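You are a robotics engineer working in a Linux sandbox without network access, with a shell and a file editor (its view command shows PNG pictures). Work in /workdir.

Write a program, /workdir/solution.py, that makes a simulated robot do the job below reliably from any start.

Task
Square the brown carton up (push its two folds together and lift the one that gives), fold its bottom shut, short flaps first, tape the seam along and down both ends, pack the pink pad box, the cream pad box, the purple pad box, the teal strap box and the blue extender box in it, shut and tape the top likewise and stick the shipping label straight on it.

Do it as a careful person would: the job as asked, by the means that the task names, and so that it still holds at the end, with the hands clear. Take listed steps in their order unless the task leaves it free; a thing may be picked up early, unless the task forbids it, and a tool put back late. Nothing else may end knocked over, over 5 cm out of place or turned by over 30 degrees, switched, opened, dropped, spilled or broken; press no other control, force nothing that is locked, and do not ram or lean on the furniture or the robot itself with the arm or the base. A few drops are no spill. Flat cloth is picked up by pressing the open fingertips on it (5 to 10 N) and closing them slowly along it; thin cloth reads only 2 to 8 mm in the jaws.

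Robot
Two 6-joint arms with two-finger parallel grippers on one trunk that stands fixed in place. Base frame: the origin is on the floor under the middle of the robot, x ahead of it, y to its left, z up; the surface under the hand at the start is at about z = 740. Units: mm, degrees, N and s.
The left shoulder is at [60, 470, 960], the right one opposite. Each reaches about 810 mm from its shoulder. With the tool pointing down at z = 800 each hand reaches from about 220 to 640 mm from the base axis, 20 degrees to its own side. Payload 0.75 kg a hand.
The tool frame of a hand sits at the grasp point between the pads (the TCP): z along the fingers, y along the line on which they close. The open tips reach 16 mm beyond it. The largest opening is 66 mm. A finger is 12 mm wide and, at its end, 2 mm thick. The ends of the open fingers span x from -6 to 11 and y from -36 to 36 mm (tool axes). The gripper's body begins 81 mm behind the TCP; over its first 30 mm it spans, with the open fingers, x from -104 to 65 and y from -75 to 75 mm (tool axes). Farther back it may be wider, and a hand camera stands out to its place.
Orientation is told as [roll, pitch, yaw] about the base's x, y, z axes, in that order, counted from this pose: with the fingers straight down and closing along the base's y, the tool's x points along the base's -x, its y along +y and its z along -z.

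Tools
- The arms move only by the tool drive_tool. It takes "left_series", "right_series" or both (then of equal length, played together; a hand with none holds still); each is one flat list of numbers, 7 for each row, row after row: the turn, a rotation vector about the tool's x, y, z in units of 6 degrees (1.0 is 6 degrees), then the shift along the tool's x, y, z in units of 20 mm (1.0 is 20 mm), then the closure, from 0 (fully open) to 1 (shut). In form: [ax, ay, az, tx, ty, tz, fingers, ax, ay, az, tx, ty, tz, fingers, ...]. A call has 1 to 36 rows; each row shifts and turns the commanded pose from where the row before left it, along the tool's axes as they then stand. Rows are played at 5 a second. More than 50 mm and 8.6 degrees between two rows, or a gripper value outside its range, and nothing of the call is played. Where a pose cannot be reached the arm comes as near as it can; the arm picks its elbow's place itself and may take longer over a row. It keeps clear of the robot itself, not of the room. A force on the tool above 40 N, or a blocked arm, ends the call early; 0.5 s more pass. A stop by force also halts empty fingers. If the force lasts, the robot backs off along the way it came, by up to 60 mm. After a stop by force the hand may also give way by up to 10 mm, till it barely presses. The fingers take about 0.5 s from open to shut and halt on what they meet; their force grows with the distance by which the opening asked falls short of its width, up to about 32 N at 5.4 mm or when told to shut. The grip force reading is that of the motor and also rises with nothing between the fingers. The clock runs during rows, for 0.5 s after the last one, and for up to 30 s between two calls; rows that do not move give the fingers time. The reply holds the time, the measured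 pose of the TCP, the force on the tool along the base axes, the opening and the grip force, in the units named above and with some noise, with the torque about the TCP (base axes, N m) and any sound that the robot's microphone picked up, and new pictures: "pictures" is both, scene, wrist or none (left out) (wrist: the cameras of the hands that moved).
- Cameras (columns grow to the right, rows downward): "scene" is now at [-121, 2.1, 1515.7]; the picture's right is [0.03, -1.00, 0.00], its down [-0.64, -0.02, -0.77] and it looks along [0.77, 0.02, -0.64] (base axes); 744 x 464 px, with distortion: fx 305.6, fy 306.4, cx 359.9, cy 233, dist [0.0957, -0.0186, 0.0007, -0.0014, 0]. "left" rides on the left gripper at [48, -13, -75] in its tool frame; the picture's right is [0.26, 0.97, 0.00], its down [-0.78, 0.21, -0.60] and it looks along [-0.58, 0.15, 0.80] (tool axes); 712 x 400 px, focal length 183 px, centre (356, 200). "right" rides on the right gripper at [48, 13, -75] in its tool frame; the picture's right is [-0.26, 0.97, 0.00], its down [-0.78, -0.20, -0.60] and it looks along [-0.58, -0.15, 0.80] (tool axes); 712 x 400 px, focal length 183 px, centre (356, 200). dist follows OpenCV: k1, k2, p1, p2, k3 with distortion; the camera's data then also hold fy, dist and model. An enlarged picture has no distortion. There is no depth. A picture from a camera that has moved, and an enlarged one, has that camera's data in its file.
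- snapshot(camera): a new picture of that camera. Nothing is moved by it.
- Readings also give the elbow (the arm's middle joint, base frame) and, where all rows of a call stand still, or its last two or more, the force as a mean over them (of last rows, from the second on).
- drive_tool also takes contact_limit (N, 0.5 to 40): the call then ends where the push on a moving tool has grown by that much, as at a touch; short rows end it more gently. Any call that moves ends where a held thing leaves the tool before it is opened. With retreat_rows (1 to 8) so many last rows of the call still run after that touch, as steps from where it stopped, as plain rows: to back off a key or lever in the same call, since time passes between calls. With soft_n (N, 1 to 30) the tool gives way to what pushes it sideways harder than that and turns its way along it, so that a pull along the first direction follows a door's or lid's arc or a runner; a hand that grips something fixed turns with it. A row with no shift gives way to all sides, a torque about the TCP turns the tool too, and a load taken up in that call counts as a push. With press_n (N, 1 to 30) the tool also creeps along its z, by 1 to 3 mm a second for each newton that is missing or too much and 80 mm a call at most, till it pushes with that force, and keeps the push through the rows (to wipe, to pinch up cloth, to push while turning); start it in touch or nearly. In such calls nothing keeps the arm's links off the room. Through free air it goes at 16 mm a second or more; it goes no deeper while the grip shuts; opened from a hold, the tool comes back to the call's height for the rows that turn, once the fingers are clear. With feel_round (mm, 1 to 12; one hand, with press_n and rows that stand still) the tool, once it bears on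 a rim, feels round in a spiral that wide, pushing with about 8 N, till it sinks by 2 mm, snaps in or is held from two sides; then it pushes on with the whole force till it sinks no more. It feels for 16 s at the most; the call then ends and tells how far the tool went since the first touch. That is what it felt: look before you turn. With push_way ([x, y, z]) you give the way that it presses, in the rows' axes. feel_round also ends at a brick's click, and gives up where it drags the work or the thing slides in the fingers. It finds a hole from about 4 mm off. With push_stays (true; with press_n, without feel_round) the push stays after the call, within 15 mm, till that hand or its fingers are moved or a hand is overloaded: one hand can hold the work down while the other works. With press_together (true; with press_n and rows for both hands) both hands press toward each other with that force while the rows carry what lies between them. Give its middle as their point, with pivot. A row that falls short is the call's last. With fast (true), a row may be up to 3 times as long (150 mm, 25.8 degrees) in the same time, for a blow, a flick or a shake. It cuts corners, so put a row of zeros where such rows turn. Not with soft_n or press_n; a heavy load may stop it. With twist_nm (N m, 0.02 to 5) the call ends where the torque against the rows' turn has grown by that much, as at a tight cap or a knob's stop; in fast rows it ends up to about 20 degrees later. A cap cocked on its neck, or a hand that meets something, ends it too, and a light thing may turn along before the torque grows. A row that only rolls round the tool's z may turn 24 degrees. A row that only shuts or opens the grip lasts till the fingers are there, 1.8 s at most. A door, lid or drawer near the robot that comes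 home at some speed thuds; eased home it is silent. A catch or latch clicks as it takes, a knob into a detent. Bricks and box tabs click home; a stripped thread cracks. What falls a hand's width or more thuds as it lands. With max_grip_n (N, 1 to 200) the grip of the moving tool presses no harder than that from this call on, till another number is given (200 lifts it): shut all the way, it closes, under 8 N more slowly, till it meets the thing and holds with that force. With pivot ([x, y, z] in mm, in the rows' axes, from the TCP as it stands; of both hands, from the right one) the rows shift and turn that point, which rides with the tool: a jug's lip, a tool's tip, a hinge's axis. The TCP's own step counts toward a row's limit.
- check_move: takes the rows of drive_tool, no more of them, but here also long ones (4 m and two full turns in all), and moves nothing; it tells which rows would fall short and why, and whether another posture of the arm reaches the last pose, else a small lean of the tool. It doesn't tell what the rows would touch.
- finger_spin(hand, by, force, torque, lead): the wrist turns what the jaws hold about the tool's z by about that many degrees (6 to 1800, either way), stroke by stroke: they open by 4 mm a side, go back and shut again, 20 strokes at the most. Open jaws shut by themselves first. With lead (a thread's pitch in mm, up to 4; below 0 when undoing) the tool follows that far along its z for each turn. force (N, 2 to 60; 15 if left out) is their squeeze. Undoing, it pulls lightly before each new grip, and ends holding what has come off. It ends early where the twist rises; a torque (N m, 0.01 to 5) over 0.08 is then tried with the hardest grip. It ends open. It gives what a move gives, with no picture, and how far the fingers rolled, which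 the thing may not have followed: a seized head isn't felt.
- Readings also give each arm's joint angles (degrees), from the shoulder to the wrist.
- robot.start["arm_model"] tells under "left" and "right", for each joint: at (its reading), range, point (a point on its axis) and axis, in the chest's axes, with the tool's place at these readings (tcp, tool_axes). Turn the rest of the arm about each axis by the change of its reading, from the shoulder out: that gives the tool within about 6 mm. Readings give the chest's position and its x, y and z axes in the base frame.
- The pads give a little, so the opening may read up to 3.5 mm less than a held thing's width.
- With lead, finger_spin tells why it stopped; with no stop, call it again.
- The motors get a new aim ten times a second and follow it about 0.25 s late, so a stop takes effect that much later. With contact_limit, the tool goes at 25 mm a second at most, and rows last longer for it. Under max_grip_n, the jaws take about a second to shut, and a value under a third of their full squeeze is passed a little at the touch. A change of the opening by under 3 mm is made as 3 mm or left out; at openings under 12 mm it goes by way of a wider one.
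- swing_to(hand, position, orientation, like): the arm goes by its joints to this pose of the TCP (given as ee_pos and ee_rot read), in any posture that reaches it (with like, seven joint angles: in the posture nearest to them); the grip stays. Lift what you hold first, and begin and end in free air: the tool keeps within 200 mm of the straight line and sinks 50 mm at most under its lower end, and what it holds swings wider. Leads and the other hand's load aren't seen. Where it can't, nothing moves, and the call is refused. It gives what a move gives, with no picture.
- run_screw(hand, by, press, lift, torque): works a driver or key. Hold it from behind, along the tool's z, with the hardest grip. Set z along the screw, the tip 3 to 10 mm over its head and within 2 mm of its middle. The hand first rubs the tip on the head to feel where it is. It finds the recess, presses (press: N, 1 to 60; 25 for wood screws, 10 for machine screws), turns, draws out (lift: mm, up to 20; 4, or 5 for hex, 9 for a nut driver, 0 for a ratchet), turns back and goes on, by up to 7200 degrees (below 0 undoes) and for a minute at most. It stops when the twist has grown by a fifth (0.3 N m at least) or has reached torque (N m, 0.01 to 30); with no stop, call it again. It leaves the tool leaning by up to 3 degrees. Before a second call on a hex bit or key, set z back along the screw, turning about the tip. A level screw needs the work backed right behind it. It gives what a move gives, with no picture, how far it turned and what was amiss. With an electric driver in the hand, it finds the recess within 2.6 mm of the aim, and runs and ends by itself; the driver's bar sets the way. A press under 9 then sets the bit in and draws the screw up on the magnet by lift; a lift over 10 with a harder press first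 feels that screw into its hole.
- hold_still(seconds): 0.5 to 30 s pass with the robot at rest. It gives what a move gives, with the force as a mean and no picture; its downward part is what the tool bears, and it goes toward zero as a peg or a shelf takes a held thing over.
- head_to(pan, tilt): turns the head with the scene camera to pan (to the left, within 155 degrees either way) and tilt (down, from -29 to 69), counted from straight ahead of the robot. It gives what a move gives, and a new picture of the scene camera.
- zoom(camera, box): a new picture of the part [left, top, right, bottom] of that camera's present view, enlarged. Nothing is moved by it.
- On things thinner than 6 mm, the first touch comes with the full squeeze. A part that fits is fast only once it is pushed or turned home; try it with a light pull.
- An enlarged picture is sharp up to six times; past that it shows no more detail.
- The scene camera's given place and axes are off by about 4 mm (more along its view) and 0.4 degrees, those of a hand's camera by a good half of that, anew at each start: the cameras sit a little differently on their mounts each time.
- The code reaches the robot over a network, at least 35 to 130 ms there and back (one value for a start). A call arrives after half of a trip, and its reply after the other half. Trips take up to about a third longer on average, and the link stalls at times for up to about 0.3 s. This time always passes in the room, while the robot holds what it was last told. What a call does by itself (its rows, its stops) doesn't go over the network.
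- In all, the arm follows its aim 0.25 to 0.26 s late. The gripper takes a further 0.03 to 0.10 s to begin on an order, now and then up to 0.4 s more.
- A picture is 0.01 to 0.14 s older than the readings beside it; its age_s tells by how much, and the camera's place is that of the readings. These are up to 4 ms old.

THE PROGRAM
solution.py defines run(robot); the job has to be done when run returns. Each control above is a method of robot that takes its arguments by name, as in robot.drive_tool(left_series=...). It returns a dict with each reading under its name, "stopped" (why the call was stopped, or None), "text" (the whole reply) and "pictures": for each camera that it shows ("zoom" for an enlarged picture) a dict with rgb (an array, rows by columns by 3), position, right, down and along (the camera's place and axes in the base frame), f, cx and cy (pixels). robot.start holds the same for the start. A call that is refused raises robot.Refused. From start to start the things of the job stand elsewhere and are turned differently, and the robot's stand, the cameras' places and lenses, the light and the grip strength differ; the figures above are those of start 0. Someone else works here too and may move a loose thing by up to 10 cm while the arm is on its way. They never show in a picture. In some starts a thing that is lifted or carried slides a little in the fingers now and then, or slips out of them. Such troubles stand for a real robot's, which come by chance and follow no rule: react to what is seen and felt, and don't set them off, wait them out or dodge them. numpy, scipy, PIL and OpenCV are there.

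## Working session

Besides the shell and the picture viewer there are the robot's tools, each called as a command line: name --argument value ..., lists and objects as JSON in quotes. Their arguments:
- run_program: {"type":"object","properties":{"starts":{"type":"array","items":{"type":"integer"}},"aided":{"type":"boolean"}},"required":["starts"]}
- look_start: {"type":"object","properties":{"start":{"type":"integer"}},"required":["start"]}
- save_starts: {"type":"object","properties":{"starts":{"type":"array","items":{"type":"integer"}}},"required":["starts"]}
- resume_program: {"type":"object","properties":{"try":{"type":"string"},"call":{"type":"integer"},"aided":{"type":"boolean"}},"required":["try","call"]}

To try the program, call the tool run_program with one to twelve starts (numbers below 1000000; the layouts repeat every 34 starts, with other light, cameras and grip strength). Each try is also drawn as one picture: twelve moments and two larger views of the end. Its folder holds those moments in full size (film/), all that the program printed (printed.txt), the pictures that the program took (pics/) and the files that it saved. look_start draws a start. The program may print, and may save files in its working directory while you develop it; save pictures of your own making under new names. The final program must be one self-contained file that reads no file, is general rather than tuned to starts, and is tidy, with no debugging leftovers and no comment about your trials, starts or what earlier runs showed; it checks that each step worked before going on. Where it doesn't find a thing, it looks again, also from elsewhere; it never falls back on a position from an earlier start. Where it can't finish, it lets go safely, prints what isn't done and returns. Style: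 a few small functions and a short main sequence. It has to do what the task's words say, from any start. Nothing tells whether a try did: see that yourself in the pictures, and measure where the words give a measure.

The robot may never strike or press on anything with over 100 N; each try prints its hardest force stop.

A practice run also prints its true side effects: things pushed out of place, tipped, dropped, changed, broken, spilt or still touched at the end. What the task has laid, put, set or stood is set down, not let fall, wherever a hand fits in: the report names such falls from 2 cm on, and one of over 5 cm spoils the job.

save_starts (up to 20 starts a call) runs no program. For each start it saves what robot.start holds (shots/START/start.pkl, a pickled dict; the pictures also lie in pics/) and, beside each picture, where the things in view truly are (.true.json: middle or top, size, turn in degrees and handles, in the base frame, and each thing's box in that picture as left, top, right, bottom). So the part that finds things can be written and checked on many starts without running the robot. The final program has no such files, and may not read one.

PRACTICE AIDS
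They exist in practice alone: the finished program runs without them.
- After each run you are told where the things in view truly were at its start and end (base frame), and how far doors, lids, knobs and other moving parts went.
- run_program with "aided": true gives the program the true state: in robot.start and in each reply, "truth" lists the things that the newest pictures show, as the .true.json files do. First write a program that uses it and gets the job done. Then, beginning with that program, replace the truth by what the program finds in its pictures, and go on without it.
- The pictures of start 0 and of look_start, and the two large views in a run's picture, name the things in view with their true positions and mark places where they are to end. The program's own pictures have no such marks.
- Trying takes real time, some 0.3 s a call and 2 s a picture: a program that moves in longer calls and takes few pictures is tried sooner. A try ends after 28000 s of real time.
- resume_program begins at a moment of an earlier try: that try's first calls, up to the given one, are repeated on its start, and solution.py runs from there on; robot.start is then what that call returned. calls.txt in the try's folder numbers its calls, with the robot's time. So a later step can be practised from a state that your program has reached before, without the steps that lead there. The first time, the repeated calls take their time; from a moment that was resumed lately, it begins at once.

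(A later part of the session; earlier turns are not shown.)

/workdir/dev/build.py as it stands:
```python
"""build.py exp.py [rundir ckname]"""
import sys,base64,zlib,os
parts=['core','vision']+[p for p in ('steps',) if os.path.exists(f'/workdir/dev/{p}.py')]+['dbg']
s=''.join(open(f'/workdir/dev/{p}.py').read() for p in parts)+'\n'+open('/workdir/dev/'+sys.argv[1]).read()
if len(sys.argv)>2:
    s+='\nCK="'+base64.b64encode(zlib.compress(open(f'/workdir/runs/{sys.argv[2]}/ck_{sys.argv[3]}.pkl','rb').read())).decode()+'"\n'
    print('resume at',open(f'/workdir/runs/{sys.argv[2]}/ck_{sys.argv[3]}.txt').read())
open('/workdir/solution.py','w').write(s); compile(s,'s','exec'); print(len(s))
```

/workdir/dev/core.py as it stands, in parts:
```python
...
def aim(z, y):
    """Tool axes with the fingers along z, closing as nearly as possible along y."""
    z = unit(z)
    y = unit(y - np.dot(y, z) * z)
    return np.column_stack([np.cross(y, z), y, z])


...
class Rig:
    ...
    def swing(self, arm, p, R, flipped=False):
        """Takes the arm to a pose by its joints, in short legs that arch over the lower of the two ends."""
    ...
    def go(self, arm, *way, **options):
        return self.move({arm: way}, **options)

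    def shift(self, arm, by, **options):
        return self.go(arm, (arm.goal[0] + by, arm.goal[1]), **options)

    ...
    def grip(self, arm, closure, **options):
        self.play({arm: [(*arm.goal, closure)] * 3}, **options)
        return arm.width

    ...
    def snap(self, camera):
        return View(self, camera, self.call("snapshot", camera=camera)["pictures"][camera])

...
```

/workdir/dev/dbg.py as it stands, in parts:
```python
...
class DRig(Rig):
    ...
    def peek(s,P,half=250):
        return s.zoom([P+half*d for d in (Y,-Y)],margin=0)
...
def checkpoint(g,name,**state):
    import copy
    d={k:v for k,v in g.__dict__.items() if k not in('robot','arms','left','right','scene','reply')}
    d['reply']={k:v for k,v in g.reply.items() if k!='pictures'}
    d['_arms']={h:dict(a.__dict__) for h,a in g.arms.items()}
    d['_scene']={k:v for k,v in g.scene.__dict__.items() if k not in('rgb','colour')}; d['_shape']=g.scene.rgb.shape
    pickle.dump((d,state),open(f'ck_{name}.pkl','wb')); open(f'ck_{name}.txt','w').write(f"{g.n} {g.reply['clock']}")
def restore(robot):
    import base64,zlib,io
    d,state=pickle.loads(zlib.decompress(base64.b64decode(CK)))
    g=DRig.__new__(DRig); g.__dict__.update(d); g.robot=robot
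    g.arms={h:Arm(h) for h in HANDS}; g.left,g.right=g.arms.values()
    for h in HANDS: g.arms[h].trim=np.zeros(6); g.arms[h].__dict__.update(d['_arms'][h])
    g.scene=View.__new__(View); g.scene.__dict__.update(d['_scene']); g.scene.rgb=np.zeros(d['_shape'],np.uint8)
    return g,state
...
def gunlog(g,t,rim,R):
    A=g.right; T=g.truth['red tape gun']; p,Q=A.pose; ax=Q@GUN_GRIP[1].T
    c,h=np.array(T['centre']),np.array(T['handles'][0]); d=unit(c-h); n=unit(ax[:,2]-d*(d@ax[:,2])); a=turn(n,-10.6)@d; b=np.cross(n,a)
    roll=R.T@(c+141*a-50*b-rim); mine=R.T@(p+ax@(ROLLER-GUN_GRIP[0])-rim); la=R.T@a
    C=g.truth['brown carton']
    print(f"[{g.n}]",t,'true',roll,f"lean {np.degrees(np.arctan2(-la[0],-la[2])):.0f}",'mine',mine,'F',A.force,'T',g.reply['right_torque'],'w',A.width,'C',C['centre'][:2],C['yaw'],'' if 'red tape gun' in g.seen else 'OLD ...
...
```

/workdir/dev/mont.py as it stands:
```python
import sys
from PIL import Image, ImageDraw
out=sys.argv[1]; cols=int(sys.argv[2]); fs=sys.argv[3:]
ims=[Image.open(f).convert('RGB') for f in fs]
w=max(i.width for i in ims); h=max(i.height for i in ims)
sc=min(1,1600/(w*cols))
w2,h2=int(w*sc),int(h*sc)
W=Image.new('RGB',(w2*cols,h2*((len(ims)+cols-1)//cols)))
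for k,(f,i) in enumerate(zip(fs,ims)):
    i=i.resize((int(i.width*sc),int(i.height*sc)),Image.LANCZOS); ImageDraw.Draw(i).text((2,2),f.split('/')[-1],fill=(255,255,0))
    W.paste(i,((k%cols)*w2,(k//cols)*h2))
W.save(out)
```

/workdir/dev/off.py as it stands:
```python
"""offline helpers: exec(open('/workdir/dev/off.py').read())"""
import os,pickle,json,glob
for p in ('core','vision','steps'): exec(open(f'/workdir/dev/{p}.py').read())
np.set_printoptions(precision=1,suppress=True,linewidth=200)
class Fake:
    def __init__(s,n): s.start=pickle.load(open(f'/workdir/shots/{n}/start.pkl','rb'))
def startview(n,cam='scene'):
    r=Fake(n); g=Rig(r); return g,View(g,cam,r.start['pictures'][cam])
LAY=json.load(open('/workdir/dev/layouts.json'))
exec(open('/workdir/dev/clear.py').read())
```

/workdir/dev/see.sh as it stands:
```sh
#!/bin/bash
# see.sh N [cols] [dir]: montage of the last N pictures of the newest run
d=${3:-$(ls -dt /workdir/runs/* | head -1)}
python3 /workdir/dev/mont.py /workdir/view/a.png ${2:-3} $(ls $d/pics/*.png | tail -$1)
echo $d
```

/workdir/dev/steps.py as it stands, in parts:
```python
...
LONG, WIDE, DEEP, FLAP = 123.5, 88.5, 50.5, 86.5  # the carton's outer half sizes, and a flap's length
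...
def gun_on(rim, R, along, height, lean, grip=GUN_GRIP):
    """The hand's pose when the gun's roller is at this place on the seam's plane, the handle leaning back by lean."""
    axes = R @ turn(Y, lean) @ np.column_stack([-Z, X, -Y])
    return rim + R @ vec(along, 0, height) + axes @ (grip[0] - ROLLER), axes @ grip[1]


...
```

View /workdir/view/a.png

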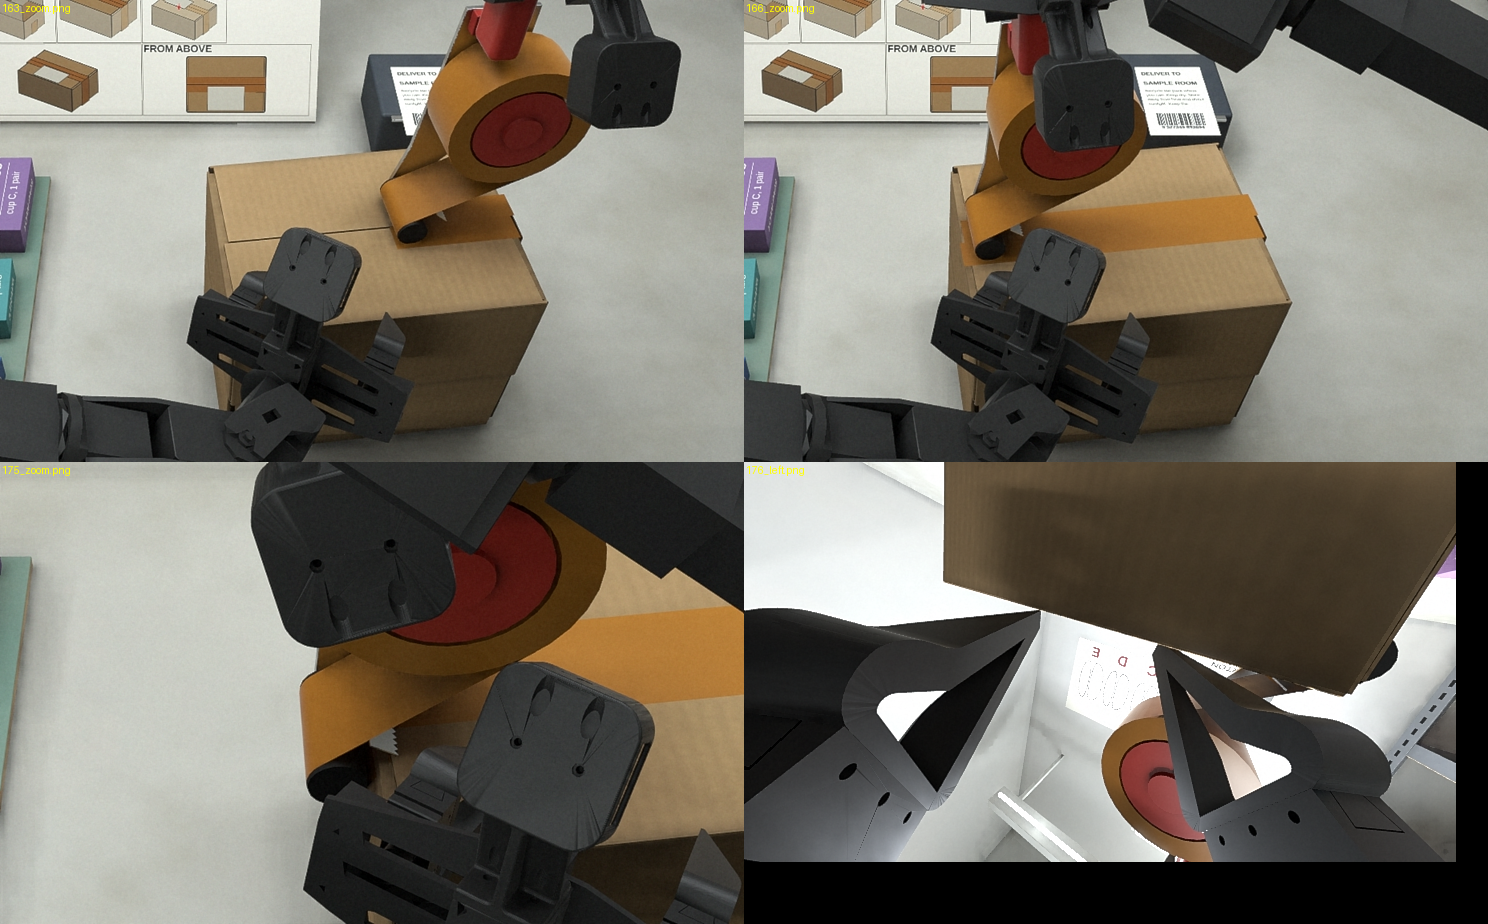

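```bash
cd /workdir && head -12 runs/044_start6/printed.txt | cut -c1-250
ls runs/006_start6/pics runs/007_start6/pics runs/004_start0/pics runs/005_start0/pics 2>/dev/null | grep png | tr '\n' ' '
```

```text
[104] hold L p[382.4 -75.7 944.2] e[ 4.8 -5.4 39.7] er[-4.1 -1.8  0.1] F[-0. -1. 20.] w65.5
back.b=90 back.wall=91 front.b=90 left.b=90 left.t=-0 left.wall=89 right.b=90
[108] over true [148.2  -0.3 -42.5] lean -19 mine [146.4 -52.5 -27.2] F [ 3.   4.9 -4.7] T [-0.02, 0.03, -0.12] w 21.6 C [279.0, -161.0] -83.0 
[109] wall true [140.1   3.3 -38.2] lean -23 mine [131.7 -48.1 -24.1] F [ -5.4 -18.6 -10. ] T [-0.82, -0.29, 0.12] w 21.6 C [281.0, -159.0] -83.0 
[110] h-34 true [134.7  -0.3 -32.2] lean -23 mine [124.8 -50.1 -18.3] F [ -5.  -15.3 -10.8] T [-0.53, -0.5, 0.11] w 21.6 C [280.0, -155.0] -83.0 
[111] h-26 true [131.6   1.5 -25.3] lean -22 mine [122.9 -50.8 -11.5] F [ -4.2 -13.2 -11. ] T [-0.41, -0.41, 0.06] w 21.6 C [280.0, -155.0] -83.0 
  ! 112 ['heard: rip']
[112] h-18 true [130.6   1.  -18.3] lean -22 mine [122.9 -51.2  -3.4] F [ -6.2 -16.3 -12.3] T [-0.47, -0.35, 0.12] w 21.6 C [280.0, -155.0] -83.0 
[113] h-10 true [131.6  -1.5 -10.2] lean -23 mine [122.5 -51.6   4. ] F [ -6.1 -16.1 -12.2] T [-0.52, -0.3, 0.16] w 21.6 C [280.0, -155.0] -83.0 
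[114] corner true [98.7  1.  21.6] lean -10 mine [ 94.4 -50.6  38. ] F [ -5.5  -5.3 -10.7] T [-0.13, 0.12, -0.13] w 21.6 C [280.0, -155.0] -83.0 
  ! 115 ['heard: rip']
[115] top true [98.4  3.3 12.1] lean -9 mine [ 97.4 -45.4  26.3] F [ 5.   6.2 14.4] T [-0.11, 0.4, -0.11] w 21.6 C [280.0, -155.0] -83.0 
000_left.png 000_right.png 000_scene.png 003_scene.png 004_zoom.png 005_zoom.png 006_zoom.png 007_zoom.png 008_zoom.png 009_zoom.png 000_left.png 000_right.png 000_scene.png 003_scene.png 004_zoom.png 005_zoom.png 006_zoom.png 009_right.png 010_zoom.png 015_right.png 016_zoom.png 021_right.png 022_zoom.png 027_right.png 029_zoom.png 000_left.png 000_right.png 000_scene.png 001_scene.png 007_zoom.png 008_zoom.png 009_zoom.png 000_left.png 000_right.png 000_scene.png 002_scene.png 005_zoom.png 009_zoom.png 011_zoom.png 
```

```bash
cd /workdir && cat > dev/e23.py <<'E'
def run(robot):
    g,st=restore(robot); L,Rt=g.left,g.right; R=st['R']; u=R[:,0]; rim=st['rim']-6*u+2*R[:,1]; grip=st['grip']
    G=lambda *p: gun_on(rim,R,*p,grip)
    def log(t): gunlog(g,t,rim,R); print('      ',Rt.joints,Rt.joints-Rt.aimed)
    for p in ((-LONG+2,8,-5),(-LONG-10,8,-5),(-LONG-16,0,-8),(-LONG-14,-8,-10),(-LONG-3,-8,-10),(-LONG+7,-8,-10),(-LONG+7,-13,-10),(-LONG+7,-18,-10),(-LONG+7,-25,-10)):
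        g.go(Rt,G(*p),step=5); log(p)
    g.go(Rt,G(-LONG-25,0,-5),G(-LONG-25,50,0),G(LONG+60,80,-20),step=25); log('away')
    g.peek(rim,200)
    g.shift(L,70*Z); g.shift(L,-110*u); g.peek(rim,200)
    g.swing(L,rim-290*u+60*Z,aim(u-0.9*Z,R[:,1]),True); g.snap('left')
    checkpoint(g,'cut',rim=rim,R=R,grip=grip)
E
python3 dev/build.py e23.py 044_start6 end
```

```text
resume at 127 226.5
38523
```

resume_program --try "044_start6" --call 127 --aided true

```text
start 6: the program ran to its end; ended at 246 s after 17 calls; force stops 0; side effects: order gun is still touched; picture: runs/045_start6/film.png
truly, at the start (base frame, mm): brown carton middle [420.0, -65.0, 742.0], turned -90.0 degrees; pink pad box middle [493.0, 284.0, 767.0], turned 3.0 degrees; brown carton inside top [375.0, -65.0, 828.0], turned -90.0 degrees; cream pad box middle [348.0, 282.0, 767.0], turned -2.0 degrees; purple pad box middle [538.0, 198.0, 767.0], turned 1.0 degrees; teal strap box middle [415.0, 197.0, 764.0], turned 4.0 degrees; blue extender box middle [303.0, 196.0, 764.0], turned -3.0 degrees; shipping label middle [654.0, -275.0, 815.0], turned -90.0 degrees; goods board middle [423.0, 240.0, 744.0], turned -89.0 degrees; brown carton left bottom flap middle [330.0, -30.0, 749.0], turned to 0.0 degrees (shut 90.0, open 0.0); brown carton front bottom flap middle [326.0, -65.0, 742.0], turned to 0.0 degrees (shut 90.0, open 0.0); brown carton left wall middle [420.0, -30.0, 749.0], turned to 2.0 degrees (shut 90.0, open 0.0); brown carton back bottom flap middle [326.0, -235.0, 752.0], turned to 0.0 degrees (shut 90.0, open 0.0); brown carton back wall middle [420.0, -235.0, 752.0], turned to 178.0 degrees (shut 90.0, open 0.0); brown carton left top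 flap middle [510.0, -30.0, 749.0], turned to 0.0 degrees (shut 90.0, open 0.0); brown carton front top flap middle [514.0, -65.0, 742.0], turned to 0.0 degrees (shut 90.0, open 0.0)
truly, at the end (base frame, mm): brown carton middle [280.0, -155.0, 876.0], turned -83.0 degrees; pink pad box middle [493.0, 284.0, 767.0], turned 3.0 degrees; brown carton inside top [366.0, -145.0, 921.0], turned -83.0 degrees; cream pad box middle [348.0, 282.0, 767.0], turned -2.0 degrees; purple pad box middle [538.0, 198.0, 767.0], turned 1.0 degrees; teal strap box middle [415.0, 197.0, 764.0], turned 4.0 degrees; blue extender box middle [303.0, 196.0, 764.0], turned -3.0 degrees; shipping label middle [654.0, -275.0, 815.0], turned -90.0 degrees; red tape gun middle [395.0, -321.0, 1154.0], turned -94.0 degrees; brown carton left wall middle [351.0, -26.0, 876.0], turned to 88.6 degrees (shut 90.0, open 0.0); brown carton left bottom flap middle [356.0, -69.0, 923.0], turned to 90.0 degrees (shut 90.0, open 0.0); brown carton left top flap middle [351.0, -26.0, 787.0], turned to -0.0 degrees (shut 90.0, open 0.0); goods board middle [423.0, 240.0, 744.0], turned -89.0 degrees; brown carton right bottom flap middle [377.0, -225.0, 923.0], turned to 90.0 degrees (shut 90.0, open 0.0); brown carton front bottom flap middle [323.0, -150.0, 927.0], turned to 90.3 degrees (shut 90.0, open 0.0); brown carton back bottom flap middle [410.0, -143.0, 927.0], turned to 90.2 degrees (shut 90.0, open 0.0)
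truly, parts that move: brown carton left bottom flap turns from 90 (shut) to 0 (open) degrees: 0 at the start, 0 to 90 on the way, 90 at the end; brown carton front bottom flap turns from 90 (shut) to 0 (open) degrees: 0 at the start, 0 to 90.3 on the way, 90.3 at the end; brown carton left wall turns from 90 (shut) to 0 (open) degrees: 2 at the start, 2 to 88.6 on the way, 88.6 at the end; brown carton back bottom flap turns from 90 (shut) to 0 (open) degrees: 0 at the start, 0 to 90.3 on the way, 90.2 at the end; brown carton back wall turns from 90 (shut) to 0 (open) degrees: 178 at the start, 91.4 to 178 on the way, 91.4 at the end; brown carton left top flap turns from 90 (shut) to 0 (open) degrees: 0 at the start, 0 to 0 on the way, -0 at the end; brown carton front top flap turns from 90 (shut) to 0 (open) degrees: 0 at the start, 0 to 1.2 on the way, 1.2 at the end; brown carton right bottom flap turns from 90 (shut) to 0 (open) degrees: 89.7 at the start, 89.7 to 90 on the way, 90 at the end
[128] (-121.5, 8, -5) true [-126.6   -7.1    6.3] lean -4 mine [-126.4  -50.5   22.4] F [ -7.2 -19.7 -15.5] T [0.52, -0.31, -0.01] w 21.6 C [280.0, -155.0] -83.0 
       [  65.7   27.3   42.   -33.3   92.7 -131.5] [ 0.1  0.   0.7  0.1 -0.8  1.1]
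[129] (-133.5, 8, -5) true [-136.    -7.4    4.8] lean -5 mine [-136.   -53.    22.1] F [ -8.5 -22.5 -16.9] T [0.39, -0.05, 0.14] w 21.6 C [280.0, -155.0] -83.0 
       [  66.5   31.5   34.8  -33.4   96.  -133.2] [ 0.2  0.2  0.4  0.3 -0.3  0.4]
[130] (-139.5, 0, -8) true [-142.    -8.3   -3.7] lean -7 mine [-141.6  -54.3   13.3] F [ -4.1 -13.9  -9.5] T [0.34, -0.05, 0.14] w 21.6 C [280.0, -155.0] -83.0 
       [  67.8   41.7   17.9  -35.9  104.1 -137.9] [-0.  -2.5  5.9  1.  -2.4  2.2]
[131] (-137.5, -8, -10) true [-138.3   -9.6   -9.5] lean -8 mine [-138.   -53.7    6.2] F [-0.6 -4.8 -2.8] T [0.19, 0.09, 0.04] w 21.6 C [280.0, -155.0] -83.0 
       [  68.3   41.7   19.6  -36.9  103.6 -137.7] [-0.1 -3.7  7.6  1.3 -3.3  2.8]
  ! 132 ['heard: snap']
[132] (-126.5, -8, -10) true [-134.7   -8.8  -13.4] lean -8 mine [-132.8  -54.2    3.3] F [ 9.6 28.9  7.7] T [0.19, 0.04, -0.17] w 21.6 C [280.0, -155.0] -83.0 
       [  68.    38.4   26.5  -36.5  100.9 -135.9] [ 0.2 -0.4  2.1  0.7 -1.1  1.4]
[133] (-116.5, -8, -10) true [-133.7   -9.4  -12.5] lean -6 mine [-127.1  -55.5    4.1] F [ 8.2 28.4  9.7] T [0.52, 0.03, -0.15] w 21.6 C [280.0, -155.0] -83.0 
       [  67.7   33.5   35.1  -35.9   97.2 -133.3] [ 0.4 -0.4  1.8  0.7 -1.3  2. ]
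[134] (-116.5, -13, -10) true [-134.1   -9.4  -12.1] lean -6 mine [-126.8  -54.9    3.8] F [ 8.1 26.2 11.4] T [0.32, 0.17, -0.15] w 21.6 C [280.0, -155.0] -83.0 
       [  67.7   32.5   36.9  -35.8   96.2 -132.9] [ 0.4 -0.5  0.9  0.7 -0.9  1.4]
[135] (-116.5, -18, -10) true [-135.4   -7.7  -11.9] lean -5 mine [-126.6  -54.7    3.6] F [ 7.4 23.3 13.2] T [0.28, 0.37, -0.08] w 21.6 C [280.0, -155.0] -83.0 
       [  67.7   31.9   38.2  -35.8   95.5 -132.5] [ 0.4 -0.3 -0.1  0.6 -0.3  0.8]
[136] (-116.5, -25, -10) true [-135.    -9.3  -12.7] lean -5 mine [-126.2  -52.6    3.2] F [ 5.5 19.8 13.9] T [0.19, 0.37, -0.09] w 21.6 C [280.0, -155.0] -83.0 
       [  67.6   30.5   40.8  -35.9   93.8 -131.7] [ 0.3 -0.8 -0.4  0.4 -0.4  0.4]
[137] away true [168.8  -8.7  76. ] lean -17 mine [174.2 -52.2  92. ] F [9.4 9.8 6.4] T [0.3, 0.11, -0.03] w 21.6 C [280.0, -155.0] -83.0 
       [  45.3   -4.7   74.7  -35.1   89.4 -156.4] [ 0.2  0.7 -0.   0.4  0.   0.7]
```

```bash
cd /workdir && dev/see.sh 3 3; head -8 runs/045*/printed.txt | cut -c1-200
```

```text
/workdir/runs/045_start6
[128] (-121.5, 8, -5) true [-126.6   -7.1    6.3] lean -4 mine [-126.4  -50.5   22.4] F [ -7.2 -19.7 -15.5] T [0.52, -0.31, -0.01] w 21.6 C [280.0, -155.0] -83.0 
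       [  65.7   27.3   42.   -33.3   92.7 -131.5] [ 0.1  0.   0.7  0.1 -0.8  1.1]
[129] (-133.5, 8, -5) true [-136.    -7.4    4.8] lean -5 mine [-136.   -53.    22.1] F [ -8.5 -22.5 -16.9] T [0.39, -0.05, 0.14] w 21.6 C [280.0, -155.0] -83.0 
       [  66.5   31.5   34.8  -33.4   96.  -133.2] [ 0.2  0.2  0.4  0.3 -0.3  0.4]
[130] (-139.5, 0, -8) true [-142.    -8.3   -3.7] lean -7 mine [-141.6  -54.3   13.3] F [ -4.1 -13.9  -9.5] T [0.34, -0.05, 0.14] w 21.6 C [280.0, -155.0] -83.0 
       [  67.8   41.7   17.9  -35.9  104.1 -137.9] [-0.  -2.5  5.9  1.  -2.4  2.2]
[131] (-137.5, -8, -10) true [-138.3   -9.6   -9.5] lean -8 mine [-138.   -53.7    6.2] F [-0.6 -4.8 -2.8] T [0.19, 0.09, 0.04] w 21.6 C [280.0, -155.0] -83.0 
       [  68.3   41.7   19.6  -36.9  103.6 -137.7] [-0.1 -3.7  7.6  1.3 -3.3  2.8]
```

View /workdir/view/a.png

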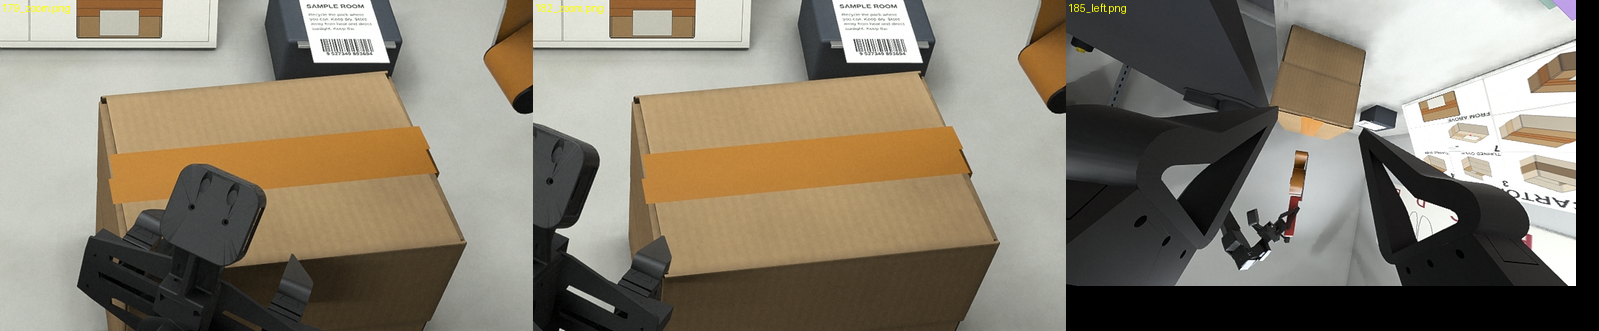

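```bash
cd /workdir && ls dev runs | head -120
```

```text
dev:
base.py
build.py
clear.py
core.py
dbg.py
e1.py
e10.py
e11.py
e12.py
e13.py
e14.py
e15.py
e16.py
e17.py
e18.py
e19.py
e2.py
e20.py
e21.py
e22.py
e23.py
e3.py
e4.py
e5.py
e6.py
e7.py
e8.py
e9.py
fitkin.py
guns.json
lay.py
layouts.json
mont.py
off.py
see.sh
steps.py
t_cal.py
t_cal2.py
t_fr.py
util.py
vision.py

runs:
002_start1
004_start0
005_start0
006_start6
007_start6
008_start6
009_start21
009_start6
009_start8
010_start6
011_start3
011_start6
012_start6
013_start6
014_start6
015_start6
016_start6
017_start6
018_start6
019_start6
020_start6
021_start6
022_start6
023_start6
024_start6
025_start6
026_start6
027_start6
028_start6
029_start6
030_start6
031_start6
032_start6
033_start6
034_start6
035_start6
036_start6
037_start6
038_start6
039_start6
040_start6
041_start21
041_start6
041_start8
042_start6
043_start6
044_start6
045_start6
```

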